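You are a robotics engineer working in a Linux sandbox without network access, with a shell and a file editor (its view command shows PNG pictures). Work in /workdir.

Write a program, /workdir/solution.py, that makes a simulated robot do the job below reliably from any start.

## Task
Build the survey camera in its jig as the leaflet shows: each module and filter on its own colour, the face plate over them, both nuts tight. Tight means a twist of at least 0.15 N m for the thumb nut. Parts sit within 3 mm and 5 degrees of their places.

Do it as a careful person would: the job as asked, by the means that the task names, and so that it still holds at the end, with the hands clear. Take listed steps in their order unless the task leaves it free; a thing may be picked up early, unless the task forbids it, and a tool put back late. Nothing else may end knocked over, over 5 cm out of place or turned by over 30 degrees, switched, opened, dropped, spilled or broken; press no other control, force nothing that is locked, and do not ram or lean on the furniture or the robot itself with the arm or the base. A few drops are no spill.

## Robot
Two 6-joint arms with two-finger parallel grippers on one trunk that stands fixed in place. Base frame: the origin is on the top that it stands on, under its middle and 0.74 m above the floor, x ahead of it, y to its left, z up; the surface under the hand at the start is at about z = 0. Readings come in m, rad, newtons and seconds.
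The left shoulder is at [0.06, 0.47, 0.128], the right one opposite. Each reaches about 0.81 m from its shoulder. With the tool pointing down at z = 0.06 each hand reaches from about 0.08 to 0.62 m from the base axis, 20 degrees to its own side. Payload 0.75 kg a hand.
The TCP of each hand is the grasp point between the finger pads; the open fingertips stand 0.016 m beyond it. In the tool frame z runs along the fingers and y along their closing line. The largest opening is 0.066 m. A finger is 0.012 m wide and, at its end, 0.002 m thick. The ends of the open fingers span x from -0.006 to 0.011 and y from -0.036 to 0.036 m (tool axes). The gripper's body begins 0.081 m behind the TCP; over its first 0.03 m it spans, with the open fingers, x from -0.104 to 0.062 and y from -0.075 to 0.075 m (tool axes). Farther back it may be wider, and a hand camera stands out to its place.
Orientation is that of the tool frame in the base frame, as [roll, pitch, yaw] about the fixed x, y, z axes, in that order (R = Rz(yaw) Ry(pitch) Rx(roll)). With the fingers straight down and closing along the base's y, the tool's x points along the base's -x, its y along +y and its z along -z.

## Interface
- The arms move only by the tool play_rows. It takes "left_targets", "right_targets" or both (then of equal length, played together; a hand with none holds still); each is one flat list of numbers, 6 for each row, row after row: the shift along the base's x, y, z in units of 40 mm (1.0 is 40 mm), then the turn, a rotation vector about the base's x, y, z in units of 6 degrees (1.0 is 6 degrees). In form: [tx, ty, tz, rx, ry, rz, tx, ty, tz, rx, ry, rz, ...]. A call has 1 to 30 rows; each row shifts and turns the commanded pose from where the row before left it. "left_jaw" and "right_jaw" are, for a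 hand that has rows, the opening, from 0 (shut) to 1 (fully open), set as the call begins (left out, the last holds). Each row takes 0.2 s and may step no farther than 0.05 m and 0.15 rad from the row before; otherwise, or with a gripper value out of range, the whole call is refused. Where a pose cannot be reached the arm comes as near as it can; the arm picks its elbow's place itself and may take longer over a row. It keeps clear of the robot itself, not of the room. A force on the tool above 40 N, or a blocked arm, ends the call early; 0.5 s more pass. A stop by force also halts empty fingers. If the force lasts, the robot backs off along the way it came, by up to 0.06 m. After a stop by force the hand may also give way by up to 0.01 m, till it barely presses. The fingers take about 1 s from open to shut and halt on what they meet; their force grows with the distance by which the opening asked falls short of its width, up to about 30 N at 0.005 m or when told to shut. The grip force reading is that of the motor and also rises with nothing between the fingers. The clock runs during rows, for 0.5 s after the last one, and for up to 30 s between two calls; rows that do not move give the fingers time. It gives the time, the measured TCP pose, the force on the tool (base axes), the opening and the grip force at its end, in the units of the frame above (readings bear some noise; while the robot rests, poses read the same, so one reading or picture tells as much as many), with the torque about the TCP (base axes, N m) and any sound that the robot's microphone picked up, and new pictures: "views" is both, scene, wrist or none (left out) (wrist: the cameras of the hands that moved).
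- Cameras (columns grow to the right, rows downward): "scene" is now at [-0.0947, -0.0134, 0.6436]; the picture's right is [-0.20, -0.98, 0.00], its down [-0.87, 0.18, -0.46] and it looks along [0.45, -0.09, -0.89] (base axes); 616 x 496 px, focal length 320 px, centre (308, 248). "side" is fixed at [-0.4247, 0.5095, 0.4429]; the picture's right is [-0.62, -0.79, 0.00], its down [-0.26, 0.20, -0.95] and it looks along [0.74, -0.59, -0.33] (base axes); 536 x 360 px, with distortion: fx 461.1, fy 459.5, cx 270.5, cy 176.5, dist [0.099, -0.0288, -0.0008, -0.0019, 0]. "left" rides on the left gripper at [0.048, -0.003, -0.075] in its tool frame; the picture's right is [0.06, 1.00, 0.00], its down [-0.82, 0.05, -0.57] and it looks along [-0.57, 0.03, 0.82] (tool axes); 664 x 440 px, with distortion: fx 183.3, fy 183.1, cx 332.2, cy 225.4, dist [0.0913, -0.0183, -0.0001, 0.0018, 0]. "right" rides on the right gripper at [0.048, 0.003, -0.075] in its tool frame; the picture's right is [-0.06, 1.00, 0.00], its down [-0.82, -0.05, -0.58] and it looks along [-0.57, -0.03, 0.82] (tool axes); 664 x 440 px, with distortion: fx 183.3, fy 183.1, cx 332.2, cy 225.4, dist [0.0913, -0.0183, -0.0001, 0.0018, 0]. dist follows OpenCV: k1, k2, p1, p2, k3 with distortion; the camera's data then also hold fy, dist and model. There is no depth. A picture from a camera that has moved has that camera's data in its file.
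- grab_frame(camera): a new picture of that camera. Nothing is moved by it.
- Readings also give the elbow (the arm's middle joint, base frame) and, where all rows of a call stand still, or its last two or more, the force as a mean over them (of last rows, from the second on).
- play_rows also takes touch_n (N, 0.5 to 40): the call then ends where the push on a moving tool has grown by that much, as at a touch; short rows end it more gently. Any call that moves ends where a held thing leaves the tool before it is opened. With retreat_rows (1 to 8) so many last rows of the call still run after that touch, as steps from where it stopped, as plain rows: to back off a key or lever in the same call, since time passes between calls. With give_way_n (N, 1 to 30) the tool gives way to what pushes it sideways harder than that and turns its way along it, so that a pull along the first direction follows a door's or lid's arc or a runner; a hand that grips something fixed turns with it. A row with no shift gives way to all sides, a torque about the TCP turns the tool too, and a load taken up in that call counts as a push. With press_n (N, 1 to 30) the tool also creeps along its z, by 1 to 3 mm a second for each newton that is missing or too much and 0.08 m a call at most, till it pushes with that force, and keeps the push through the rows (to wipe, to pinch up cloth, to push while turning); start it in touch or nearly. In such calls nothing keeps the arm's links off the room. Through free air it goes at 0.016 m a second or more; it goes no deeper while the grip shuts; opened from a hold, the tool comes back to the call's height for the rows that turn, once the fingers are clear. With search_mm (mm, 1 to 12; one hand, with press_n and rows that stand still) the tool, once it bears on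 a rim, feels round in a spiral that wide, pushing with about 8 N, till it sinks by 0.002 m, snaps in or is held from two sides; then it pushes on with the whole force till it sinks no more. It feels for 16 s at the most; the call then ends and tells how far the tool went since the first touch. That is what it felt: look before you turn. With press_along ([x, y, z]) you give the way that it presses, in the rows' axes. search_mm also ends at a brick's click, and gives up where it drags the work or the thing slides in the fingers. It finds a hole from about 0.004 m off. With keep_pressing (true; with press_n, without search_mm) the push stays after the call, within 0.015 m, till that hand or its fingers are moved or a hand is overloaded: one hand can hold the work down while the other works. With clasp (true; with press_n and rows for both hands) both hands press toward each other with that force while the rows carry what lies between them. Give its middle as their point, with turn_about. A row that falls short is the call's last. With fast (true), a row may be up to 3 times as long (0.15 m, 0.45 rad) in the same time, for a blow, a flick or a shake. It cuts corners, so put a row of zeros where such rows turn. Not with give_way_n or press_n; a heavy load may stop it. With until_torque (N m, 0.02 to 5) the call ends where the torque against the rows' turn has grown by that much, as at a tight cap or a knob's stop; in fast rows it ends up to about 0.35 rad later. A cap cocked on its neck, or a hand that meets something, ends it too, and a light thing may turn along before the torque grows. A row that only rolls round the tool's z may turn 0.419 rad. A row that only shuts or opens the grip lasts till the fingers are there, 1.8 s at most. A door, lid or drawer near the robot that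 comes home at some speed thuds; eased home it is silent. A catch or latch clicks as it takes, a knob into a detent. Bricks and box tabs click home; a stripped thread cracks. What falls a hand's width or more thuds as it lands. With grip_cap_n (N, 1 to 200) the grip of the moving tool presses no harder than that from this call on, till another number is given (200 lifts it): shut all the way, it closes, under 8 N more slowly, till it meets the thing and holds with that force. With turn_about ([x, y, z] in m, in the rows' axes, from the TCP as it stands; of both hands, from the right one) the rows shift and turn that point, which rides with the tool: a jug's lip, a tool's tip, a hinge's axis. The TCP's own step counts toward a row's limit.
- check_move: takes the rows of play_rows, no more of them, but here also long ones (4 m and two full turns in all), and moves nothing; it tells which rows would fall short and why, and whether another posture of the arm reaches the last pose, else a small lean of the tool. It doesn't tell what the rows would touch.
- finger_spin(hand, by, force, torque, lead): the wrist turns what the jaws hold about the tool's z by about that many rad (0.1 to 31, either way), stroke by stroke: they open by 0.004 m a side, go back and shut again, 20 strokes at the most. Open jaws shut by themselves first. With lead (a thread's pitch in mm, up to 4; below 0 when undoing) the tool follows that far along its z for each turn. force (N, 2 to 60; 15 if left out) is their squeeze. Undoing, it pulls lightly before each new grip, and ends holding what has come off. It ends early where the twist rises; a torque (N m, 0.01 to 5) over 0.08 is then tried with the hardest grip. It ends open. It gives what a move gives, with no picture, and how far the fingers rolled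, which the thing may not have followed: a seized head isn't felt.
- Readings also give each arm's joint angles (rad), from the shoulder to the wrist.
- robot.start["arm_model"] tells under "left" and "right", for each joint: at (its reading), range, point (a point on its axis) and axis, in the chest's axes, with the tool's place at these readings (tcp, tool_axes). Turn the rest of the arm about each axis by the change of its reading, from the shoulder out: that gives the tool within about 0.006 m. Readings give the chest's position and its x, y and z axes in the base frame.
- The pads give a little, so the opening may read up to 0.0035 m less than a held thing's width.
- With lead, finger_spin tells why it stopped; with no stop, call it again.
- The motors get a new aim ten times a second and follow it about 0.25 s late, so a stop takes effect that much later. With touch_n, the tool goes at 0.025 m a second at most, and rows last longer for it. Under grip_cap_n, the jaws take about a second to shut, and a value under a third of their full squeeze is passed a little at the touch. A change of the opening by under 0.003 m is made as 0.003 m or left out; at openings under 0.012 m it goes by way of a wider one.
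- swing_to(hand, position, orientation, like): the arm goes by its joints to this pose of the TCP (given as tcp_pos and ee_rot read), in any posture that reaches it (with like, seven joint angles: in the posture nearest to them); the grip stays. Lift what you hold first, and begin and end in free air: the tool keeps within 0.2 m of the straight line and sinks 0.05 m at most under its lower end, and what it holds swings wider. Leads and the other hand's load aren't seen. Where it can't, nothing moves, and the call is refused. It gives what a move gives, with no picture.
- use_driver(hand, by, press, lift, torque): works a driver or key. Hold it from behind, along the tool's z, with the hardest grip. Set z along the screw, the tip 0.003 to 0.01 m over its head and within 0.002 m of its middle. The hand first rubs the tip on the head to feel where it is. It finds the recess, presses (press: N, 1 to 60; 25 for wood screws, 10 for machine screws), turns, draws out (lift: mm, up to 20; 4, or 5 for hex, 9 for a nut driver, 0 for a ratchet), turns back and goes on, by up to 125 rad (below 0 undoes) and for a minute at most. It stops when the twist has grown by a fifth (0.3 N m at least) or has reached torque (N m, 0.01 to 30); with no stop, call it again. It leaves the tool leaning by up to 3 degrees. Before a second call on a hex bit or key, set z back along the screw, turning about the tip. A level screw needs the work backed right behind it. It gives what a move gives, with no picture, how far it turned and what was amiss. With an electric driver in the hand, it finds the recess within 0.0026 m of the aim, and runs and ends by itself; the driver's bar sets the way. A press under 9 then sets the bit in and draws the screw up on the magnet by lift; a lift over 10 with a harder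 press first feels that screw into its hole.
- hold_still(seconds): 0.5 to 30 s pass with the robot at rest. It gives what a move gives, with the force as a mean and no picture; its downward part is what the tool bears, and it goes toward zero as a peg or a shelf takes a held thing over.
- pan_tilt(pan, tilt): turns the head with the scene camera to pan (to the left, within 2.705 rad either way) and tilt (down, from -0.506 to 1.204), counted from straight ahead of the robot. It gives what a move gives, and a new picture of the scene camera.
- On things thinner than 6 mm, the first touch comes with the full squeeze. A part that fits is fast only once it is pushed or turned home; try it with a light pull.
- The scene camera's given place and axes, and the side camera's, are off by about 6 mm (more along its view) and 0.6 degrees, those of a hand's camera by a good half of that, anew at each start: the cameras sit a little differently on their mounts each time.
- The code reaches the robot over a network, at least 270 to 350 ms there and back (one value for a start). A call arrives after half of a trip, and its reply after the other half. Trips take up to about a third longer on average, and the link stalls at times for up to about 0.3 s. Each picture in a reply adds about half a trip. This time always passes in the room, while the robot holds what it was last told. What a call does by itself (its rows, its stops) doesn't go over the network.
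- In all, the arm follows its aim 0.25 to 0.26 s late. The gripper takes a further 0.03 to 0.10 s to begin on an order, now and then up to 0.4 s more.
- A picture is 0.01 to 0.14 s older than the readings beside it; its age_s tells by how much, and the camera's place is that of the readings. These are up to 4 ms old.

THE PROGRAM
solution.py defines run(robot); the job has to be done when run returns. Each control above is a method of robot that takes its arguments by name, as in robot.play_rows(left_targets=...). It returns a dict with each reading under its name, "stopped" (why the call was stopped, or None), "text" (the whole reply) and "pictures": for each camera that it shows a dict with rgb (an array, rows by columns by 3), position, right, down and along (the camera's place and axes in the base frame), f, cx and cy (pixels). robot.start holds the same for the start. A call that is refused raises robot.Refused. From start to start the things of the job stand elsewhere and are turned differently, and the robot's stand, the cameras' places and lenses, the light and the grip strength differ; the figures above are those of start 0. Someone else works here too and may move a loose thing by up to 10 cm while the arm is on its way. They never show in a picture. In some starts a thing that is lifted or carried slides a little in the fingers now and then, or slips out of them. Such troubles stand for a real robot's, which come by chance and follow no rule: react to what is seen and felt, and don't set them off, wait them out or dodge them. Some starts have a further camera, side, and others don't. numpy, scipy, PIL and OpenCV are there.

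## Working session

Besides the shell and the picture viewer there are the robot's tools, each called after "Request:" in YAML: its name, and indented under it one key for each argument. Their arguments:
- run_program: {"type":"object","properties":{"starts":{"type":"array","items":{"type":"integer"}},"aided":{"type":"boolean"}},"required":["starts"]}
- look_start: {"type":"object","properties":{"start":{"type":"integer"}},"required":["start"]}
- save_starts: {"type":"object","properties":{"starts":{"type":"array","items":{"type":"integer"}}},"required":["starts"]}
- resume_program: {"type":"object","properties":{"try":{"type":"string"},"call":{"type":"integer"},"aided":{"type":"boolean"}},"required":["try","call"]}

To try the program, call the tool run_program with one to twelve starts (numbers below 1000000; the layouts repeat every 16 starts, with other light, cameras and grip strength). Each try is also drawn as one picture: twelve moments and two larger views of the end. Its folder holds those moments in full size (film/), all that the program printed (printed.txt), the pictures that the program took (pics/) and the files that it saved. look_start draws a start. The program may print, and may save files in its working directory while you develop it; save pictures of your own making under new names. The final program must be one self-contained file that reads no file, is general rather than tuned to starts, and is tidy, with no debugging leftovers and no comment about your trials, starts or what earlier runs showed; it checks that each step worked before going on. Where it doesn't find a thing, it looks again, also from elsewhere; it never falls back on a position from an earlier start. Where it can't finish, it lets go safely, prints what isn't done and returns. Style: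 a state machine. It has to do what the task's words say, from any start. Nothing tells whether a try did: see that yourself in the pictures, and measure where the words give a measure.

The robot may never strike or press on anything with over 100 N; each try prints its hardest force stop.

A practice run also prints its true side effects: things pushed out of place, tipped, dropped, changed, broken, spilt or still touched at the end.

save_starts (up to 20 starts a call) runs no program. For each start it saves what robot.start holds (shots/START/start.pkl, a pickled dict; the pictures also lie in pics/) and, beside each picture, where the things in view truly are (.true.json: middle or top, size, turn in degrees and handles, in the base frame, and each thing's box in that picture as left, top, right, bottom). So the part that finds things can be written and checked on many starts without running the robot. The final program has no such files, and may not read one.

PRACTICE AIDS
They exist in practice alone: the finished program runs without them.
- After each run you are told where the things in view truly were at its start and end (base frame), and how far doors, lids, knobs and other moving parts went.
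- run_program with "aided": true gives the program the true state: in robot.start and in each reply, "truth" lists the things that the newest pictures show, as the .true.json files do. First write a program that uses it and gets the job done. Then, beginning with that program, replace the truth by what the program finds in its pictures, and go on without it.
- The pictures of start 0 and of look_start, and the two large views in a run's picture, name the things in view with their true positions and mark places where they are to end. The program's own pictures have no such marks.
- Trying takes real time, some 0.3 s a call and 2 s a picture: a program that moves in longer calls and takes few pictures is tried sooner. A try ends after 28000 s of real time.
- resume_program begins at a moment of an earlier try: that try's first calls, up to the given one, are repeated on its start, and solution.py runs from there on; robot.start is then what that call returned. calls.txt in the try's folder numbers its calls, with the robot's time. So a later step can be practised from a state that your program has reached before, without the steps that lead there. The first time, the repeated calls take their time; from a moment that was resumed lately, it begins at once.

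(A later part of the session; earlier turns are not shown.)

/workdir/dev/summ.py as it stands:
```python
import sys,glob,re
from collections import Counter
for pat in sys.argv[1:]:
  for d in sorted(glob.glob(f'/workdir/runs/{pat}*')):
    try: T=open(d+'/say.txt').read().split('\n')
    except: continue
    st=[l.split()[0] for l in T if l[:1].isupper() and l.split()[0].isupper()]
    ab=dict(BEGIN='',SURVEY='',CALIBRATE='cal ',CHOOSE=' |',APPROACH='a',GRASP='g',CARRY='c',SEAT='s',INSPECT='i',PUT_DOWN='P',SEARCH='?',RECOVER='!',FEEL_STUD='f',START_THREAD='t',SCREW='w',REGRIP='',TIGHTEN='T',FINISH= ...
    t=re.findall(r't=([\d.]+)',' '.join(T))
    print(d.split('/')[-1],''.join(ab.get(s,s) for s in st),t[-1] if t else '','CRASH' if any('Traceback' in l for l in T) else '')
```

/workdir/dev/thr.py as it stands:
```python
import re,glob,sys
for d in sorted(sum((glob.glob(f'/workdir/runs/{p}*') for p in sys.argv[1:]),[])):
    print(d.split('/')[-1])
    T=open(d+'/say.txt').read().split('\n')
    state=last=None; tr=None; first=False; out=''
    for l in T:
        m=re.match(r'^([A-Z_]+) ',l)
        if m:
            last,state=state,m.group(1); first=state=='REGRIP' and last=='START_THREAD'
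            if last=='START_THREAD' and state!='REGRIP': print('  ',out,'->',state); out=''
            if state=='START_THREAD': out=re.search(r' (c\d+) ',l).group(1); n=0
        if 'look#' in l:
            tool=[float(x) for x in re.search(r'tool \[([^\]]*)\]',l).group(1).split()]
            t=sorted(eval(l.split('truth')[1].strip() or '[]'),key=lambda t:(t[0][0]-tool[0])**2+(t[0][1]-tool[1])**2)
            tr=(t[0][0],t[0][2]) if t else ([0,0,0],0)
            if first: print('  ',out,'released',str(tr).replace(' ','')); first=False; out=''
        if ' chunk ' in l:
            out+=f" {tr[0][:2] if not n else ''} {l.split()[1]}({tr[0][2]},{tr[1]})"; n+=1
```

Request:
run_program:
  starts: [113,114,115,116,117,118]
  aided: true

```text
start 113: the program ran to its end; ended at 589 s after 287 calls; force stops 0; side effects: none; picture: runs/043_start113/film.png
truly, at the start (base frame, m): blue camera module middle [0.282, 0.289, 0.02], turned -112.0 degrees; blue lens filter middle [0.182, -0.06, 0.009], turned -144.0 degrees; green camera module middle [0.436, 0.458, 0.02], turned 170.0 degrees; green lens filter middle [0.342, -0.006, 0.009], turned 97.0 degrees; red camera module middle [0.286, 0.539, 0.02], turned 32.0 degrees; red lens filter middle [0.387, 0.077, 0.009], turned 31.0 degrees; purple camera module middle [0.443, 0.302, 0.02], turned -71.0 degrees; purple lens filter middle [0.28, -0.009, 0.009], turned -164.0 degrees; face plate middle [0.186, -0.289, 0.013], turned -124.0 degrees; thumb nut middle [0.33, 0.357, 0.011], turned -5.0 degrees; thumb nut middle [0.075, 0.11, 0.011], turned 58.0 degrees; tablet computer middle [0.663, -0.4, 0.004], turned -86.0 degrees; power bank middle [0.663, -0.72, 0.008], turned -94.0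 degrees; camera housing middle [0.288, 0.12, 0.032], turned -90.0 degrees; torch middle [0.663, 0.64, 0.022], turned -94.0 degrees
truly, at the end (base frame, m): blue camera module middle [0.282, 0.289, 0.02], turned -112.0 degrees; blue lens filter middle [0.182, -0.06, 0.009], turned -144.0 degrees; green camera module middle [0.436, 0.458, 0.02], turned 170.0 degrees; green lens filter middle [0.342, -0.006, 0.009], turned 97.0 degrees; red camera module middle [0.286, 0.539, 0.02], turned 32.0 degrees; red lens filter middle [0.387, 0.077, 0.009], turned 31.0 degrees; purple camera module middle [0.443, 0.302, 0.02], turned -71.0 degrees; purple lens filter middle [0.28, -0.009, 0.009], turned -164.0 degrees; face plate middle [0.288, 0.12, 0.058], turned 90.0 degrees; thumb nut middle [0.288, 0.188, 0.06], turned -165.0 degrees; thumb nut middle [0.287, 0.052, 0.06], turned 161.0 degrees; camera housing middle [0.288, 0.12, 0.032], turned -90.0 degrees; tablet computer middle [0.663, -0.4, 0.004], turned -86.0 degrees; torch middle [0.663, 0.64, 0.022], turned -94.0 degrees
The survey camera is built and both nuts are tight.
visits to trouble states: {}

start 114: the program ran to its end; ended at 728 s after 310 calls; force stops 0; side effects: none; picture: runs/043_start114/film.png
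truly, at the start (base frame, m): blue camera module middle [0.389, -0.177, 0.02], turned -180.0 degrees; blue lens filter middle [0.087, -0.054, 0.009], turned -117.0 degrees; green camera module middle [0.443, -0.028, 0.02], turned 53.0 degrees; green lens filter middle [0.375, -0.083, 0.009], turned 19.0 degrees; red camera module middle [0.146, 0.199, 0.02], turned 179.0 degrees; red lens filter middle [0.296, 0.109, 0.009], turned 138.0 degrees; purple camera module middle [0.102, 0.296, 0.02], turned 86.0 degrees; purple lens filter middle [0.286, -0.323, 0.009], turned -177.0 degrees; face plate middle [0.359, -0.431, 0.013], turned 175.0 degrees; thumb nut middle [0.455, 0.182, 0.011], turned 117.0 degrees; thumb nut middle [0.391, 0.194, 0.011], turned 36.0 degrees; camera housing middle [0.288, -0.08, 0.032], turned -90.0 degrees; leaflet middle [0.653, -0.136, 0.133], turned -90.0 degrees
truly, at the end (base frame, m): blue camera module middle [0.389, -0.177, 0.02], turned -180.0 degrees; blue lens filter middle [0.087, -0.054, 0.009], turned -117.0 degrees; green camera module middle [0.443, -0.028, 0.02], turned 53.0 degrees; green lens filter middle [0.375, -0.083, 0.009], turned 19.0 degrees; red camera module middle [0.146, 0.199, 0.02], turned 179.0 degrees; red lens filter middle [0.296, 0.109, 0.009], turned 138.0 degrees; purple camera module middle [0.102, 0.296, 0.02], turned 86.0 degrees; purple lens filter middle [0.286, -0.323, 0.009], turned -177.0 degrees; face plate middle [0.288, -0.08, 0.058], turned -91.0 degrees; thumb nut middle [0.287, -0.148, 0.06], turned -24.0 degrees; thumb nut middle [0.289, -0.012, 0.06], turned 138.0 degrees; torch middle [0.663, 0.44, 0.022], turned -94.0 degrees; camera housing middle [0.288, -0.08, 0.032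], turned -91.0 degrees; tablet computer middle [0.663, -0.6, 0.004], turned -86.0 degrees
The survey camera is built and both nuts are tight.
visits to trouble states: {'put_down': 2, 'search': 1, 'retrieve': 1}

start 115: the program ran to its end; ended at 674 s after 309 calls; force stops 0; side effects: none; picture: runs/043_start115/film.png
truly, at the start (base frame, m): blue camera module middle [0.321, 0.125, 0.02], turned 97.0 degrees; blue lens filter middle [0.177, -0.217, 0.009], turned -143.0 degrees; green camera module middle [0.148, 0.2, 0.02], turned 159.0 degrees; green lens filter middle [0.292, -0.401, 0.009], turned 71.0 degrees; red camera module middle [0.177, 0.303, 0.02], turned -96.0 degrees; red lens filter middle [0.056, -0.242, 0.009], turned -126.0 degrees; purple camera module middle [0.441, 0.027, 0.02], turned -62.0 degrees; purple lens filter middle [0.15, 0.052, 0.009], turned -58.0 degrees; face plate middle [0.417, -0.094, 0.013], turned -96.0 degrees; thumb nut middle [0.389, 0.296, 0.011], turned 85.0 degrees; thumb nut middle [0.121, 0.106, 0.011], turned 131.0 degrees; camera housing middle [0.288, -0.08, 0.032], turned -90.0 degrees; leaflet middle [0.66, -0.125, 0.133], turned -95.0 degrees
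truly, at the end (base frame, m): blue camera module middle [0.321, 0.125, 0.02], turned 97.0 degrees; blue lens filter middle [0.177, -0.217, 0.009], turned -143.0 degrees; green camera module middle [0.148, 0.2, 0.02], turned 159.0 degrees; green lens filter middle [0.292, -0.401, 0.009], turned 71.0 degrees; red camera module middle [0.177, 0.303, 0.02], turned -96.0 degrees; red lens filter middle [0.056, -0.242, 0.009], turned -126.0 degrees; purple camera module middle [0.441, 0.027, 0.02], turned -62.0 degrees; purple lens filter middle [0.15, 0.052, 0.009], turned -58.0 degrees; face plate middle [0.289, -0.08, 0.058], turned -91.0 degrees; thumb nut middle [0.289, -0.012, 0.06], turned -180.0 degrees; thumb nut middle [0.287, -0.148, 0.06], turned -95.0 degrees; torch middle [0.663, 0.44, 0.022], turned -94.0 degrees; camera housing middle [0.288, -0.08, 0.032], turned -91.0 degrees; tablet computer middle [0.663, -0.6, 0.004], turned -86.0 degrees
The survey camera is built and both nuts are tight.
visits to trouble states: {'put_down': 1}

start 116: the program ran to its end; ended at 744 s after 369 calls; force stops 0; side effects: none; picture: runs/043_start116/film.png
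truly, at the start (base frame, m): blue camera module middle [0.136, 0.086, 0.02], turned -6.0 degrees; blue lens filter middle [0.402, -0.002, 0.009], turned 34.0 degrees; green camera module middle [0.237, 0.265, 0.02], turned -104.0 degrees; green lens filter middle [0.458, -0.156, 0.009], turned 167.0 degrees; red camera module middle [0.321, 0.255, 0.02], turned 106.0 degrees; red lens filter middle [0.441, 0.071, 0.009], turned -166.0 degrees; purple camera module middle [0.233, 0.421, 0.02], turned -101.0 degrees; purple lens filter middle [0.311, -0.143, 0.009], turned 89.0 degrees; face plate middle [0.253, -0.362, 0.013], turned 11.0 degrees; thumb nut middle [0.285, 0.202, 0.011], turned 61.0 degrees; thumb nut middle [0.158, 0.188, 0.011], turned 167.0 degrees; tablet computer middle [0.663, -0.5, 0.004], turned -86.0 degrees; torch middle [0.663, 0.54, 0.022], turned -94.0 degrees
truly, at the end (base frame, m): blue camera module middle [0.136, 0.086, 0.02], turned -6.0 degrees; blue lens filter middle [0.402, -0.002, 0.009], turned 34.0 degrees; green camera module middle [0.237, 0.265, 0.02], turned -104.0 degrees; green lens filter middle [0.458, -0.156, 0.009], turned 167.0 degrees; red camera module middle [0.321, 0.255, 0.02], turned 106.0 degrees; red lens filter middle [0.441, 0.071, 0.009], turned -166.0 degrees; purple camera module middle [0.233, 0.421, 0.02], turned -101.0 degrees; purple lens filter middle [0.311, -0.143, 0.009], turned 89.0 degrees; face plate middle [0.288, 0.02, 0.058], turned 89.0 degrees; thumb nut middle [0.289, 0.088, 0.06], turned -138.0 degrees; thumb nut middle [0.287, -0.048, 0.06], turned -89.0 degrees; torch middle [0.663, 0.54, 0.022], turned -94.0 degrees; tablet computer middle [0.663, -0.5, 0.004], turned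 -86.0 degrees
The survey camera is built and both nuts are tight.
visits to trouble states: {'put_down': 1}

start 117: the program ran to its end; ended at 676 s after 317 calls; force stops 0; side effects: none; picture: runs/043_start117/film.png
truly, at the start (base frame, m): blue camera module middle [0.363, 0.36, 0.02], turned 113.0 degrees; blue lens filter middle [0.413, 0.098, 0.009], turned 66.0 degrees; green camera module middle [0.16, 0.114, 0.02], turned 74.0 degrees; green lens filter middle [0.406, -0.001, 0.009], turned -77.0 degrees; red camera module middle [0.482, 0.187, 0.02], turned 77.0 degrees; red lens filter middle [0.483, -0.063, 0.009], turned 88.0 degrees; purple camera module middle [0.233, 0.367, 0.02], turned 84.0 degrees; purple lens filter middle [0.241, -0.143, 0.009], turned 166.0 degrees; face plate middle [0.198, -0.272, 0.013], turned 162.0 degrees; thumb nut middle [0.386, 0.204, 0.011], turned -79.0 degrees; thumb nut middle [0.274, 0.229, 0.011], turned 57.0 degrees; tablet computer middle [0.663, -0.5, 0.004], turned -86.0 degrees; torch middle [0.663, 0.54, 0.022], turned -94.0 degrees
truly, at the end (base frame, m): blue camera module middle [0.363, 0.36, 0.02], turned 113.0 degrees; blue lens filter middle [0.413, 0.098, 0.009], turned 66.0 degrees; green camera module middle [0.16, 0.114, 0.02], turned 74.0 degrees; green lens filter middle [0.406, -0.001, 0.009], turned -77.0 degrees; red camera module middle [0.482, 0.187, 0.02], turned 77.0 degrees; red lens filter middle [0.483, -0.063, 0.009], turned 88.0 degrees; purple camera module middle [0.233, 0.367, 0.02], turned 84.0 degrees; purple lens filter middle [0.241, -0.143, 0.009], turned 166.0 degrees; face plate middle [0.288, 0.02, 0.058], turned -91.0 degrees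; thumb nut middle [0.287, -0.048, 0.06], turned 174.0 degrees; thumb nut middle [0.289, 0.088, 0.06], turned -168.0 degrees; torch middle [0.663, 0.54, 0.022], turned -94.0 degrees; tablet computer middle [0.663, -0.5, 0.004], turned -86.0 degrees
The survey camera is built and both nuts are tight.
visits to trouble states: {'put_down': 1}

start 118: the program ran to its end; ended at 686 s after 304 calls; force stops 0; side effects: none; picture: runs/043_start118/film.png
truly, at the start (base frame, m): blue camera module middle [0.486, 0.225, 0.02], turned 162.0 degrees; blue lens filter middle [0.368, -0.097, 0.009], turned -158.0 degrees; green camera module middle [0.355, 0.137, 0.02], turned 52.0 degrees; green lens filter middle [0.305, -0.22, 0.009], turned -17.0 degrees; red camera module middle [0.38, 0.304, 0.02], turned -179.0 degrees; red lens filter middle [0.417, 0.053, 0.009], turned -30.0 degrees; purple camera module middle [0.145, 0.163, 0.02], turned -171.0 degrees; purple lens filter middle [0.255, -0.121, 0.009], turned -148.0 degrees; face plate middle [0.176, -0.318, 0.013], turned -37.0 degrees; thumb nut middle [0.278, 0.199, 0.011], turned 101.0 degrees; thumb nut middle [0.193, 0.371, 0.011], turned 164.0 degrees; camera housing middle [0.288, 0.02, 0.032], turned -90.0 degrees; torch middle [0.663, 0.54, 0.022], turned -94.0 degrees; leaflet middle [0.637, -0.118, 0.133], turned -99.0 degrees
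truly, at the end (base frame, m): blue camera module middle [0.486, 0.225, 0.02], turned 162.0 degrees; blue lens filter middle [0.368, -0.097, 0.009], turned -158.0 degrees; green camera module middle [0.355, 0.137, 0.02], turned 52.0 degrees; green lens filter middle [0.305, -0.22, 0.009], turned -17.0 degrees; red camera module middle [0.38, 0.304, 0.02], turned -179.0 degrees; red lens filter middle [0.417, 0.053, 0.009], turned -30.0 degrees; purple camera module middle [0.145, 0.163, 0.02], turned -171.0 degrees; purple lens filter middle [0.255, -0.121, 0.009], turned -148.0 degrees; face plate middle [0.288, 0.02, 0.058], turned -90.0 degrees; thumb nut middle [0.287, -0.048, 0.06], turned -174.0 degrees; thumb nut middle [0.288, 0.088, 0.06], turned 169.0 degrees; torch middle [0.663, 0.54, 0.022], turned -94.0 degrees; tablet computer middle [0.663, -0.5, 0.004], turned -86.0 degrees
The survey camera is built and both nuts are tight.
visits to trouble states: {'put_down': 1}
```

```bash
cd /workdir && python dev/summ.py 043; python dev/thr.py 043; python dev/nuts.py 043
```

```text
043_start113 cal  |agcsi |agctwwwwwwTTT |agctwwwwwwTwTT | DONE 583.7 
043_start114 cal  |agcsi |agcPaga?eUPeagctwwwwwTwwT |agctwwwwwwTT | DONE 723.1 
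043_start115 cal  |agcsi |agcPagctttwwwwwwTTT |agctwwwwwwT | DONE 668.9 
043_start116 cal  |agcssi |agcPagctwwwwwwTTT |agctwwwwwwTTT | DONE 738.8 
043_start117 cal  |agcsi |agcPagctwwwwwwwTT |agctwwwwwwTTT | DONE 671.1 
043_start118 cal  |agcssi |agcPagctttwwwwwwT |agctwwwwwwTT | DONE 680.5 
043_start113
   c62 [289, 52] 0.00(65,0)  0.25(65,0)  0.06(65,0)  -0.15(64,0)  -0.72(64,0) released ([289,52,64],0)
   c192 [286, 188] 0.00(66,1)  -0.11(66,1)  -1.53(65,0)  -1.68(64,0)  -1.86(64,0) released ([287,188,64],0)
043_start114
   c119 [288, -145] 0.00(66,1)  -0.03(66,1)  -0.73(65,0)  -1.42(65,0)  -1.96(64,0) released ([288,-147,64],0)
   c211 [289, -12] 0.00(65,0)  0.92(66,1)  1.44(66,1)  -0.85(64,0)  -1.20(64,0) released ([289,-12,64],0)
043_start115
   c81 [290, -145] 0.00(66,3)  0.14(66,2)  0.28(66,1)  0.16(66,2)  0.11(66,3) -> START_THREAD
   c98 [288, -145] 0.00(66,5)  0.32(66,4)  0.36(66,3)  0.33(66,3)  0.08(66,4) -> START_THREAD
   c115 [287, -148] 0.00(65,0)  -0.20(65,0)  -0.40(64,0)  -0.78(64,0)  -0.93(64,0) released ([287,-148,64],0)
   c235 [288, -12] 0.00(65,0)  0.03(65,0)  -0.09(65,0)  -0.00(65,0)  -0.58(64,0) released ([289,-12,64],0)
043_start116
   c93 [288, -47] 0.00(65,0)  -0.87(65,0)  -1.65(64,0)  -2.10(64,0)  -1.03(65,1) released ([287,-48,64],0)
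   c243 [288, 88] 0.00(65,0)  0.08(65,0)  -0.22(64,0)  -0.30(64,0)  -0.73(64,0) released ([288,88,64],0)
043_start117
   c82 [285, -48] 0.00(66,1)  -0.11(66,0)  -0.21(66,0)  -0.57(65,0)  -1.39(65,0) released ([287,-48,64],0)
   c198 [289, 88] 0.00(65,0)  0.22(65,0)  -0.24(65,0)  -0.18(65,1)  -0.45(64,0) released ([289,88,64],0)
043_start118
   c90 [289, -45] 0.00(66,1)  -0.08(66,0)  -0.14(66,1)  -0.08(66,1)  -0.06(66,0) -> START_THREAD
   c109 [289, -44] 0.00(66,2)  0.05(66,2)  0.21(66,2)  0.21(66,2)  -0.10(66,2) -> START_THREAD
   c126 [288, -48] 0.00(65,0)  -0.09(65,0)  -0.48(64,0)  0.59(65,0)  -0.39(64,0) released ([288,-48,64],0)
   c211 [286, 87] 0.00(66,1)  0.09(66,1)  -1.14(65,0)  -1.40(64,0)  -1.65(64,0) released ([287,88,64],0)
043_start113 past [-173, 58, 61, 63] turned 38.8 pulls [0.28, 0.25, 0.23] | past [156, 176, 178] turned 40.4 pulls [0.27, 0.28]
043_start114 past [143] turned 39.7 pulls [0.29] | past [-165, 55, 63] turned 38.4 pulls [0.21, 0.3]
043_start115 past [-167, 53, 56, 58] turned 38.6 pulls [0.24, 0.22, 0.3] | past [-154, 59] turned 37.9 pulls [0.28]
043_start116 past [-165, 59, 59, 59, 61, 64] turned 39.2 pulls [0.25, 0.22, 0.26] | past [-172, 61, 64, 68] turned 39.7 pulls [0.25, 0.22, 0.23]
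043_start117 past [154, -117, -112] turned 41.6 pulls [0.25, 0.29] | past [-171, 56, 61, 64] turned 38.8 pulls [0.24, 0.28, 0.2]
043_start118 past [-169, 61] turned 38.4 pulls [0.28] | past [150, 159] turned 40.1 pulls [0.23, 0.28]
```

```bash
cd /workdir && awk '/^PUT_DOWN/{p=1} p{print} /^RETRIEVE/{if(p)exit}' runs/043_start114/say.txt | cut -c1-190 | grep -v "^     slide"; echo; awk '/^CHOOSE/{n++} n==3{print} /^RETRIEVE/{if(n==3)exit}' runs/041_start118/say.txt | cut -c1-190| grep -v "^     slide" | head -30; echo;  awk '/^CHOOSE/{n++} n==2{print} /^EXAMINE/{if(n==2)exit}' runs/042_start117/say.txt | cut -c1-190| grep -v "^     slide" | head -30
```

```text
PUT_DOWN gold thumb nut left c60 t=152.3 cpu=10 
   look#20 c63 t=161.8 w=22.7 tool [180.9  -3.2  40.2] truth [([181, -6, 32], 117.0, 0), ([391, 194, 11], 36.0, 0)]
     fit sight_held nut:gol 1.00 40 d [-0.2  0.   0.1  0.   1.8 -0. ] at [180.6  -3.3  22.1] lean 0.4
   grip t=167.6 w=40.7 g=0.1 tz=0.01 q5=0.866 lag5=-1  
APPROACH gold thumb nut left c67 t=170.4 cpu=12 
   look#21 c70 t=181.7 w=41.0 tool [182.5   0.5 105.8] truth [([180, -3, 11], 117.0, 0), ([391, 194, 11], 36.0, 0)]
     fit sight_loose nut:gol 0.93 43 d [ 0.4  0.5 -0.  -1.3 -4.2  0. ] at [180.4  -1.5  -0. ] lean 0.3
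     fit sight_loose filter:blu 0.00 0 d [0. 0. 0. 0. 0. 0.] at [ 84.6 -53.    0. ] lean 0.0
GRASP gold thumb nut right c70 t=181.7 cpu=12 
   look#22 c73 t=187.2 w=41.0 tool [180.6  -0.3  63.9] truth [([107, 17, 11], 112.0, 0), ([391, 194, 11], 36.0, 0)]
     fit sight_loose nut:gol 0.00 0 d [0. 0. 0. 0. 0. 0.] at [184.4   8.5   0. ] lean 0.0
APPROACH gold thumb nut right c73 t=187.2 cpu=12 
   look#23 c76 t=192.5 w=41.0 tool [180.8  -0.7 108.4] truth [([107, 17, 11], 112.0, 0), ([391, 194, 11], 36.0, 0)]
     fit sight_loose nut:gol 0.09 3 d [-1.7 -0.2  0.   0.   0.1 -0. ] at [210.8 -13.7   0. ] lean 0.0
     fit sight_loose filter:blu 0.00 0 d [0. 0. 0. 0. 0. 0.] at [ 84.6 -53.    0. ] lean 0.0
SEARCH gold thumb nut right c76 t=192.5 cpu=12 
EXAMINE gold thumb nut right c78 t=197.9 cpu=13 
   look#24 c80 t=205.2 w=65.5 tool [ 95.3 146.8 107.6] truth [([107, 17, 11], 112.0, 0), ([391, 194, 11], 36.0, 0)]
   look#25 c83 t=215.4 w=65.5 tool [155.   -0.2 105.5] truth [([107, 17, 11], 112.0, 0), ([391, 194, 11], 36.0, 0)]
   look#26 c85 t=220.5 w=65.5 tool [149.   45.4 109.8] truth [([107, 17, 11], 112.0, 0), ([391, 194, 11], 36.0, 0)]
     locate [108.6  17.6  15. ] [107.1  19.1  16.3] 0.96
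     hunt (array([106.9,  20.2,  14.4]), 'lean', 31, 'clear', np.float64(1.8), array([630., 784.]))
RETRIEVE gold thumb nut left c85 t=220.5 cpu=16 

CHOOSE gold thumb nut right c193 t=431.6 cpu=19 
APPROACH gold thumb nut right c193 t=431.6 cpu=19 
   look#40 c197 t=445.6 w=41.4 tool [197.2 359.7 109.8] truth [([287, -48, 60], -129.0, 0), ([193, 371, 11], 164.0, 0)]
     fit sight_loose nut:gol 0.98 46 d [-0.5 -0.3  0.  -1.9 -2.2 -0.2] at [193.7 362.3   0. ] lean 0.2
GRASP gold thumb nut left c197 t=445.6 cpu=19 
   look#41 c200 t=451.4 w=41.4 tool [193.5 363.5  58.8] truth [([287, -48, 60], -129.0, 0), ([196, 456, 11], 160.0, 0)]
     fit sight_loose nut:gol 0.00 0 d [ 0.  0. -0.  0.  0.  0.] at [199.7 358.3   0. ] lean 0.0
APPROACH gold thumb nut left c200 t=451.4 cpu=19 
   look#42 c203 t=457.1 w=41.4 tool [193.3 362.7 107.2] truth [([287, -48, 60], -129.0, 0), ([196, 456, 11], 160.0, 0)]
     fit sight_loose nut:gol 0.00 0 d [ 0.  0. -0.  0.  0.  0.] at [213.7 346.3   0. ] lean 0.0
SEARCH gold thumb nut left c203 t=457.1 cpu=19 
EXAMINE gold thumb nut left c205 t=460.5 cpu=20 
   look#43 c207 t=468.3 w=66.1 tool [220.2 357.9 107.3] truth [([287, -48, 60], -129.0, 0), ([196, 456, 11], 160.0, 0)]
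   look#44 c210 t=479.8 w=66.1 tool [249.  520.5 106.4] truth [([287, -48, 60], -129.0, 0), ([196, 456, 11], 160.0, 0)]
     locate [197.4 445.9  15. ] [197.4 447.9  15.9] 0.95
     hunt (array([195.5, 448.2,  17.1]), 'lean', 123, 'clear', np.float64(1.6), array([580., 647.]))
RETRIEVE gold thumb nut left c210 t=479.8 cpu=22 

CHOOSE black face plate right c59 t=149.3 cpu=12 
APPROACH gold thumb nut right c59 t=149.3 cpu=12 
   look#19 c63 t=164.0 w=41.0 tool [399.2 208.4 106.2] truth [([386, 204, 11], -79.0, 0), ([274, 229, 11], 57.0, 0)]
     fit sight_loose nut:gol 0.95 41 d [ 0.5  0.3  0.  -0.8 -5.3 -0. ] at [396.6 202.    0. ] lean 0.3
     fit sight_loose module:red 0.92 128 d [ -1.3   0.6  -0.   -8.7  -2.2 111. ] at [494.  183.1  -0. ] lean 0.5
GRASP gold thumb nut left c63 t=164.0 cpu=14 
   look#20 c66 t=170.8 w=41.0 tool [398.1 201.2  63.5] truth [([312, 236, 11], -79.0, 0), ([274, 229, 11], 57.0, 0)]
     fit sight_loose nut:gol 0.00 0 d [ 0.  0. -0.  0.  0.  0.] at [392.6 202.    0. ] lean 0.0
APPROACH gold thumb nut left c66 t=170.8 cpu=15 
   look#21 c69 t=177.4 w=41.0 tool [397.1 200.9 106.2] truth [([312, 236, 11], -79.0, 0), ([274, 229, 11], 57.0, 0)]
     fit sight_loose nut:gol 0.00 0 d [ 0.  0. -0.  0.  0.  0.] at [424.6 180.    0. ] lean 0.0
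     fit sight_loose module:red 0.91 130 d [-0.4  0.4  0.   1.1 -2.5  3.2] at [493.6 183.4  -0. ] lean 0.2
     fit sight_loose filter:blu 0.00 0 d [0. 0. 0. 0. 0. 0.] at [417.8  97.9   0. ] lean 0.0
SEARCH gold thumb nut left c69 t=177.4 cpu=16 
EXAMINE gold thumb nut left c71 t=181.8 cpu=17 
```

```bash
cd /workdir && cat src/e_survey.py; cat dev/lib.py; ls dev
```

```text
# ----------------------------------------------------------------------------- finding things on the table

CELL = 3 * MM
GROUND = np.stack(np.meshgrid(np.arange(-0.09, 0.78, CELL), np.arange(-0.69, 0.69, CELL), indexing="ij"), -1)
TINTED = 0.16
Patch = namedtuple("Patch", "place area dark")


def within_work(place):
    return (place[..., 0] > -0.06) & (place[..., 0] < 0.6) & (np.abs(place[..., 1]) < 0.66)


def footprint(solids, spots):
    """Which of some places (x, y) lie over a list of solids."""
    inside = np.zeros(spots.shape[:-1], bool)
    for s in solids:
        across = np.abs(spots - (s.x, s.y))
        inside |= np.linalg.norm(across, axis=-1) < s.hx if s.round else np.all(across < (s.hx, s.hy), -1)
    return inside


class Survey:
    """A picture of the table, searched for the things of the job."""

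    def __init__(self, view, hidden=()):
        self.view = view
        height, width = view.rgb.shape[:2]
        self.pixels = np.stack(np.meshgrid(np.arange(width), np.arange(height)), -1).astype(float)
        self.rays = view.ray(self.pixels)
        self.spots = view.pose.p + self.rays * ((0.012 - view.pose.p[2]) / np.minimum(self.rays[..., 2:], -1e-3))
        self.open = cast(hidden, view.pose.p, self.rays)[0] == np.inf
        near = self.open & (np.abs(self.spots[..., 0] - 0.27) < 0.25) & (np.abs(self.spots[..., 1]) < 0.6)
        self.soft = cv2.GaussianBlur(view.rgb, (0, 0), 0.7)
        self.table = np.median(self.soft[near], 0) if near.any() else np.full(3, 128.0)
        self.strange = np.clip(np.abs(chroma(self.soft) - chroma(self.table)) / max(0.2, 0.7 * abs(chroma(self.table))), 0, 1)

    def from_above(self, image, z, unseen):
        pixels = self.view.pixel(np.dstack([GROUND, np.full(GROUND.shape[:2], z)]))
        known = self.view.shows(pixels) & (sample(self.open.astype(float), pixels) > 0.5)
        return np.where(known, sample(image, pixels), unseen).astype(np.float32)

    def outline(self, zones, z, yaws, allowed):
        """The flat pose at which weighted zones (weight, solids, cut-outs) best sort things from table."""
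        plan = self.from_above(self.strange, z, 0.5)
        half = int(max(np.hypot(abs(s.x) + s.hx, abs(s.y) + s.hy) for _, solids, _ in zones for s in solids) / CELL) + 1
        grid = np.stack(np.meshgrid(*[np.arange(-half, half + 1) * CELL] * 2, indexing="ij"), -1)
        best = (None, -1.0)
        for yaw in yaws:
            own = grid @ turn(Z * yaw)[:2, :2]
            masks = [(weight, footprint(solids, own) & ~footprint(cuts, own)) for weight, solids, cuts in zones]
            kernel = sum(weight * mask / mask.sum() for weight, mask in masks).astype(np.float32)
            score = np.where(allowed, cv2.filter2D(plan, -1, kernel, borderType=cv2.BORDER_REPLICATE), -1)
            if score.max() > best[1]:
                best = (Pose.flat(*GROUND.reshape(-1, 2)[score.argmax()], 0, yaw), score.max())
        return best

    def leaflet(self):
        """The middle of the leaflet's foot, with x pointing behind it; or None."""
        sheet = [block("", 0.05, LEAFLET_WIDTH, 0, 0, 0.025)]
        front = [block("", 0.03, LEAFLET_WIDTH, 0, 0, -0.015)]
        beside = [block("", 0.03, 0.04, 0, 0, 0.015, side * (LEAFLET_WIDTH / 2 + 0.03)) for side in (-1, 1)]
        pose, score = self.outline([(1, sheet, []), (-0.7, front, []), (-0.3, beside, [])], 0,
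                                   np.arange(-45, 46, 3) * DEG, GROUND[..., 0] > 0.3)
        return pose if score > 0.6 else None

    def housing(self):
        """The housing's pose and the colours of its frames, or None."""
        base = JIG[:1]
        around = [block("", 2 * base[0].hx + 0.04, 2 * base[0].hy + 0.04, 0, 0)]
        jig, score = self.outline([(1, base, []), (-1, around, base)], base[0].z1, np.arange(-90, 90, 3) * DEG,
                                  (np.abs(GROUND[..., 0] - 0.3) < 0.2) & (np.abs(GROUND[..., 1]) < 0.35))
        if score < 0.45:
            return None
        along = np.linspace(-1, 1, 9)
        square = 17.8 * MM * np.array([(t, s) for t in along for s in (-1, 1)] + [(s, t) for t in along for s in (-1, 1)])
        frames = np.array([np.c_[square + PITCH * np.array(corner), np.full(len(square), RIM)] for corner in CORNERS])
        steps = np.arange(-14, 14.1, 1.0) * MM
        shifts = np.stack(np.meshgrid(steps, steps, [0], indexing="ij"), -1).reshape(-1, 3)
        best = (-np.inf,)
        for yaw in np.arange(-6, 6.1, 1.0) * DEG:
            pose = Pose(jig.p, turn(Z * yaw) @ jig.R)
            tints = chroma(self.view.colour(self.view.pixel((pose @ frames)[:, :, None] + shifts))).mean(1)
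            tints -= tints.mean(0)
            for order in itertools.permutations(COLOURS):
                score = sum((tint * np.exp(-1j * HUES[colour] * DEG)).real for tint, colour in zip(tints, order))
                if score.max() > best[0]:
                    best = (score.max(), pose.moved(shifts[score.argmax()]), order)
        return best[1:] if best[0] > 0.25 else None

    def plate(self, allowed):
        """The face plate's pose, or None."""
        sheet, holes = plate_shape()[:1], [s for s in plate_shape() if s.paint == "hole" and s.hx > 5 * MM]
        around = [block("", 2 * sheet[0].hx + 0.03, 2 * sheet[0].hy + 0.03, 0, 0)]
        cores = [s._replace(hx=0.6 * s.hx) for s in holes]
        pose, score = self.outline([(1, sheet, holes), (-0.55, around, sheet), (-0.45, cores, [])], SHEET,
                                   np.arange(-90, 90, 4) * DEG, allowed)
        return pose if score > 0.55 else None

    def tint(self, paint):
        """How much more of a paint each pixel shows than the table does."""
        if paint == "gold":
            return likeness(self.soft * (self.table.mean() / self.table) ** 0.3, paint)
        return likeness(self.soft, paint) - max(likeness(self.table, paint), 0)

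    def patches(self, paint, known):
        """The small patches of a paint that lie on the table, those on known things left out."""
        value = self.tint(paint)
        labels = ndimage.label((value > TINTED) & self.open)[0]
        found = []
        for index, box in enumerate(ndimage.find_objects(labels), 1):
            box = tuple(slice(max(side.start - 6, 0), side.stop + 6) for side in box)
            own = labels[box] == index
            if not 4 <= own.sum() <= 5000:
                continue
            own[own] = cast(known, self.view.pose.p, self.rays[box][own])[0] == np.inf
            own &= value[box] > 0.45 * value[box][own].max(initial=0)
            if own.sum() < 4:
                continue
            place = self.spots[box][own].mean(0)
            seen = self.view.pose.inv @ place
            area = own.sum() * seen[2] ** 3 / np.linalg.norm(seen) / self.view.focal.prod()
            close = ndimage.binary_dilation(own, iterations=3)
            around = ndimage.binary_dilation(own, iterations=6) & ~close
            free = self.strange[box][around][cast(known, self.view.pose.p, self.rays[box][around])[0] == np.inf]
            if within_work(place) and area < 2500 * MM ** 2 and np.sum(free < 0.6) > max(0.62 * len(free), 0.35 * around.sum()):
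                dark = np.percentile(self.soft[box][close].max(-1), 2) / np.median(self.soft[box][around].max(-1))
                found.append(Patch(place * (1, 1, 0), area, dark))
        merged = []
        for patch in sorted(found, key=lambda patch: -patch.area):
            twin = next((k for k, other in enumerate(merged) if np.linalg.norm(other.place - patch.place) < 28 * MM), None)
            if twin is None:
                merged.append(patch)
            else:
                merged[twin] = merged[twin]._replace(area=merged[twin].area + patch.area)
        return [patch for patch in merged if patch.area > 120 * MM ** 2]


class Hunt:
    """Pictures of one place from several sides, searched for a part that may lie any way up, even on other things."""

    def __init__(self, surveys, kind, paint, known):
        self.surveys, self.kind, self.known = surveys, kind, known
        self.shape = [s._replace(paint=paint) if s.paint == "skip" else s for s in kind.shape(paint)]
        self.points = wire(self.shape, Z, 5 * MM)[0]
        marked = [s for s in self.shape if s.paint in HUES]
        self.mark = marked[0]                    # the coloured piece by which the part is found, and the middle of its colour
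        self.heart = Z * np.average([(s.z0 + s.z1) / 2 for s in marked], weights=[s.hx ** 2 * (s.z1 - s.z0) for s in marked])
        self.windows = self.supports = None

    def locate(self, near, radius):
        """The place at which the pictures show most of the part's colour where no known thing has it, and how much."""
        across, up = np.arange(-radius, radius, 3 * MM), np.arange(6, 90, 3) * MM
        grid = np.stack(np.meshgrid(near[0] + across, near[1] + across, up), -1).reshape(-1, 3)
        votes = []
        for survey in self.surveys:
            tinted = (survey.tint(self.mark.paint) > TINTED) & survey.open
            explained = np.zeros_like(tinted)
            explained[tinted] = np.isin(cast(self.known, survey.view.pose.p, survey.rays[tinted])[1], (self.mark.paint, "skip"))
            fresh = tinted & ~ndimage.binary_dilation(explained, iterations=3)
            pixels = survey.view.pixel(grid)
            blur = 0.4 * self.mark.hx * survey.view.focal[0] / np.linalg.norm(near - survey.view.pose.p)
            votes.append(sample(ndimage.gaussian_filter(fresh * 1.0, blur), pixels) * survey.view.shows(pixels))
        votes = np.mean(np.sqrt(votes), 0) ** 2 * (1 - grid[:, 2])
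        best = (votes >= 0.85 * votes.max()) & (np.linalg.norm(grid - grid[votes.argmax()], axis=1) < 20 * MM)
        return grid[best].mean(0), votes.max()

    def focus(self, centre):
        """Keeps, of each picture, rays round a place, and what each paint would gain on them over the known things."""
        radius = np.linalg.norm(self.points - self.heart, axis=1).max() + 10 * MM
        steps = np.linspace(-radius, radius, 44)
        self.supports = [(TABLE, Pose())] + [thing for thing in self.known if clearance(centre[None], [thing]) < radius]
        self.windows = []
        for survey in self.surveys:
            eye, sight = survey.view.pose.p, unit(centre - survey.view.pose.p)
            right = unit(np.cross(sight, survey.view.pose.R[:, 1]))
            rays = unit(centre - eye + steps[:, None, None] * right + steps[:, None] * np.cross(sight, right)).reshape(-1, 3)
            pixels = survey.view.pixel(eye + rays)
            depth, paints = cast(self.known, eye, rays)
            light = survey.view.colour(pixels).sum(-1)
            glare = (paints == "") & (light > 1.3 * np.median(light))
            counts = (paints != "skip") & ~glare & survey.view.shows(pixels) & (sample(survey.open * 1.0, pixels) > 0.9)
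            tints = {paint: sample(survey.tint(paint), pixels) for paint in {s.paint for s in self.shape} & {"black", *HUES}}
            levels = {paint: 0.2 if paint in HUES else max(TINTED, 0.4 * np.percentile(tints[paint] * counts, 99)) for paint in tints}
            values = {paint: np.clip(tints[paint] / levels[paint] - 1, -1, 1) for paint in tints}
            before = sum(value * (paints == paint) for paint, value in values.items())
            self.windows.append((eye, rays, depth, {paint: (value - before) * counts for paint, value in values.items()}))

    def merit(self, pose):
        """How well the part at a pose explains the pictures, and rests on something; and how much of it would show."""
        gain = area = 0
        for eye, rays, behind, gains in self.windows:
            depth, paints = cast([(self.shape, pose)], eye, rays)
            for paint, values in gains.items():
                shown = values[(paints == paint) & (depth < behind + 3 * MM)]
                gain, area = gain + shown.sum(), area + np.abs(shown).sum()
        adrift = max(0, abs(clearance(pose @ self.points, self.supports)) - 1.5 * MM)
        return gain - area * adrift / (50 * MM), area

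    def climb(self, pose, strides):
        """Shifts and turns the part about its heart for as long as its merit grows."""
        lever = np.linalg.norm(self.points - self.heart, axis=1).max()
        moves = np.diag([1, 1, 1] + [1.5 / lever] * 3)
        best, pose = self.merit(pose)[0], pose @ Pose(self.heart)
        for stride in strides:
            for move in moves:
                for way in (stride, -stride):
                    while (merit := self.merit(pose.nudged(move * way) @ Pose(-self.heart))[0]) > best:
                        best, pose = merit, pose.nudged(move * way)
        return best, pose @ Pose(-self.heart)

    def pose(self, centre):
        """The part's pose near a place, or None."""
        self.focus(centre)
        spins = np.arange(0, self.kind.period, 23 * DEG)
        results = []
        for lean in (0, 20) if self.kind is PLATE else range(0, 181, 30):
            headings = np.linspace(0, 2 * np.pi, max(1, int(16 * np.sin(lean * DEG))), endpoint=False)
            starts = [Pose(centre, Rotation.from_euler("ZYZ", (heading, lean * DEG, spin)).as_matrix()) @ Pose(-self.heart)
                      for heading in headings for spin in spins]
            results += [self.climb(start, (2 * MM, MM)) for start in sorted(starts, key=self.merit)[-3:]]
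        best = sorted(results, key=lambda result: -result[0])[:3]
        merit, pose = max((self.climb(pose, (MM, 0.5 * MM, 0.5 * MM)) for _, pose in best), key=lambda result: result[0])
        possible = clearance(pose @ self.points, self.supports) > -5 * MM
        return pose if possible and merit > 0.5 * self.merit(pose)[1] > 0 else None
import glob, pickle, sys, os
for f in sorted(glob.glob('/workdir/src/[a-z]_*.py')): exec(compile(open(f).read(), f, 'exec'))
np.set_printoptions(precision=4, suppress=True, linewidth=200)
from mont import mont
def load(run): return pickle.load(open(f'/workdir/runs/{run}/log.pkl','rb'))
def overlay(view, items, others=(), half=None, size=500, centre=None):
    px=[];ok=[]
    for shape,pose in items:
        e=visible_edges(view,shape,pose,others)
        if len(e.points)==0: continue
        s,f=find_edges(view,e,pose,1.5); p=view.pixel(pose@e.points); px.append(p); ok.append(f&(np.linalg.norm(s-p,axis=1)<.7))
    px=np.vstack(px) if px else np.array([[330,200.]]);ok=np.concatenate(ok) if ok else [False]
    c=(px.min(0)+px.max(0))/2 if centre is None else np.array(centre); half=half or (px.max(0)-px.min(0)).max()/2+10; s=size/(2*half)
    M=np.array([[s,0,size/2-s*c[0]],[0,s,size/2-s*c[1]]])
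    im=cv2.warpAffine((255*(view.rgb[:,:,::-1]/255)**.75).astype(np.uint8),M,(size,size),flags=cv2.INTER_CUBIC)
    for p,o in zip(px,ok): cv2.circle(im,tuple(np.round(M@[*p,1]).astype(int).tolist()),1,(0,255,255) if o else (0,0,255),-1)
    return im
import json
def layout(n):
    out=[]
    srcs=[json.load(open(f))['things'] for f in glob.glob(f'/workdir/shots/{n%16}/pics/*.true.json')]
    for d in glob.glob(f'/workdir/runs/0[12][90]_start{32+n%16}'): srcs+=[r.get('truth') or [] for r in load(os.path.basename(d))]
    for T in srcs:
        for t in T:
            if not any(o['name']==t['name'] and np.linalg.norm(np.array(o['centre'])-t['centre'])<.02 for o in out): out.append(t)
    return out
def P_(x): return None if x is None else Pose(*x)
def sh_(s): return [Solid(*x) for x in s]
class Run:
    def __init__(s,name):
        s.dir=glob.glob(f'/workdir/runs/{name}*')[0]; s.L=pickle.load(open(s.dir+'/log.pkl','rb'))
        s.looks=[e for e in s.L if e['tag']=='look']; s.fits=[e for e in s.L if e['tag']=='fit']
        s.files=sorted((f for f in glob.glob(s.dir+'/pics/*.png') if ('left' in f or 'right' in f) and not os.path.basename(f).startswith('000_')),key=lambda f:int(os.path.basename(f).split('_')[0]))
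    def view(s,n):
        e=s.looks[n]; f=s.files[n]; assert e['side'] in f,(f,e['side'])
        return View(dict(e['picture'],rgb=cv2.imread(f)[:,:,::-1]),P_(e['cam']))
    def args(s,f): return s.view(f['pic']),sh_(f['shape']),P_(f['pose']),f['spread'],[(sh_(a),P_(b)) for a,b in f['others']],P_(f['prior'])
    def show(s,f,**k):
        v,shape,pose,spread,others,prior=s.args(f); return overlay(v,[(shape,P_(f['found']))],others,**k)
def kind_of(shape): return NUT if shape[0][-1]=='gold' else {4:FILTER,6:MODULE,9:PLATE}.get(len(shape))
def fresh(shape):
    k=kind_of(shape); return k.shape(shape[0][-1]) if k else sh_(shape)
def job_from(R, call=None, name=None):
    st=[e for e in R.L if e['tag']=='state' and (e['call']==call if call else e['name']==name)]; s=st[-1 if call else 0]['snap']
    pic=dict(rgb=np.zeros((2,2,3)),f=1,cx=0,cy=0,right=X,down=Y,along=Z,position=(0,0,0))
    class Rb: Refused=KeyError; start=dict(R.L[0]["start"],pictures=dict(left=pic,right=pic))
    j=Job(Rb); b=j.bench
    for a,t in zip(j.arms,s['arms']): a.aim,a.q,a.chain.errors,a.given_mount=t['aim'],t['q'],t['errors'],P_(t['mount'])
    j.arm=j.arms[s['arm']]; j.part=None if s['part'] is None else b.parts[s['part']]; j.held,j.goal=P_(s['held']),P_(s['goal'])
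    b.home,b.housing,b.frames,b.leaflet=P_(s['home']),P_(s['housing']),s['frames'],P_(s['leaflet'])
    b.bare=[e['bare'] for e in R.L if e['tag']=='bare'][-1]
    for p,(pose,rough,place) in zip(b.parts,s['parts']): p.pose,p.rough,p.place=P_(pose),rough,P_(place)
    return j
def hunt_of(R,e):
    S=[Survey(R.view(n),[(finger_shape(R.looks[n]['width']),P_(R.looks[n]['tool']))]) for n in e['pics']]
    kind=next(k for k in (MODULE,FILTER,PLATE,NUT) if k.name in e['part'])
    return Hunt(S,kind,e['part'].split()[0],[(sh_(a),P_(b)) for a,b in e['known']])
def crop(v,c,r,size=200):
    p=v.pixel(np.array(c)); half=183*r/np.linalg.norm(v.pose.p-c); s=size/2/half
    M=np.array([[s,0,size/2-s*p[0]],[0,s,size/2-s*p[1]]])
    return cv2.warpAffine((255*(v.rgb[:,:,::-1]/255)**.75).astype(np.uint8),M,(size,size),flags=cv2.INTER_CUBIC)
ba.pkl
ba.py
ba0.txt
ba1.txt
ba_prep.py
base.py
cams1.pkl
common.py
d1.py
e1.py
e10.py
e11.py
e12.py
e2.py
e3.py
e4.py
e5.py
e6.py
e7.py
e7lib.py
e8.py
e9.py
ed.py
ev1.py
ev2.py
fr.py
fr2.py
fr3.py
h_job_feel_stud.py
k1.py
k2.npz
k2.py
k3.py
k4.pkl
k4.py
k5.py
k6.py
k7.py
k8.py
kin.py
lib.py
logwrap.py
m1.py
m2.py
mont.py
n1.py
n2.py
n3.py
n4.py
n5.py
n6.py
n7.py
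n8.py
nuts.py
pl.py
plot.py
rec.sh
revive.py
slips.py
src_032_backup
src_038_backup
summ.py
sv.py
t.py
t1.py
t10.py
t11.py
t12.py
t13.py
t2.py
t3.py
t4.py
t5.py
t6.py
t7.py
t8.py
t9.py
thr.py
trace.py
vis.py
x1.py
x_drop.py
x_drop2.py
x_jump.py
x_nut1.py
x_nut2.py
x_nuts_only.py
x_stud_err.py
x_trim.py
```

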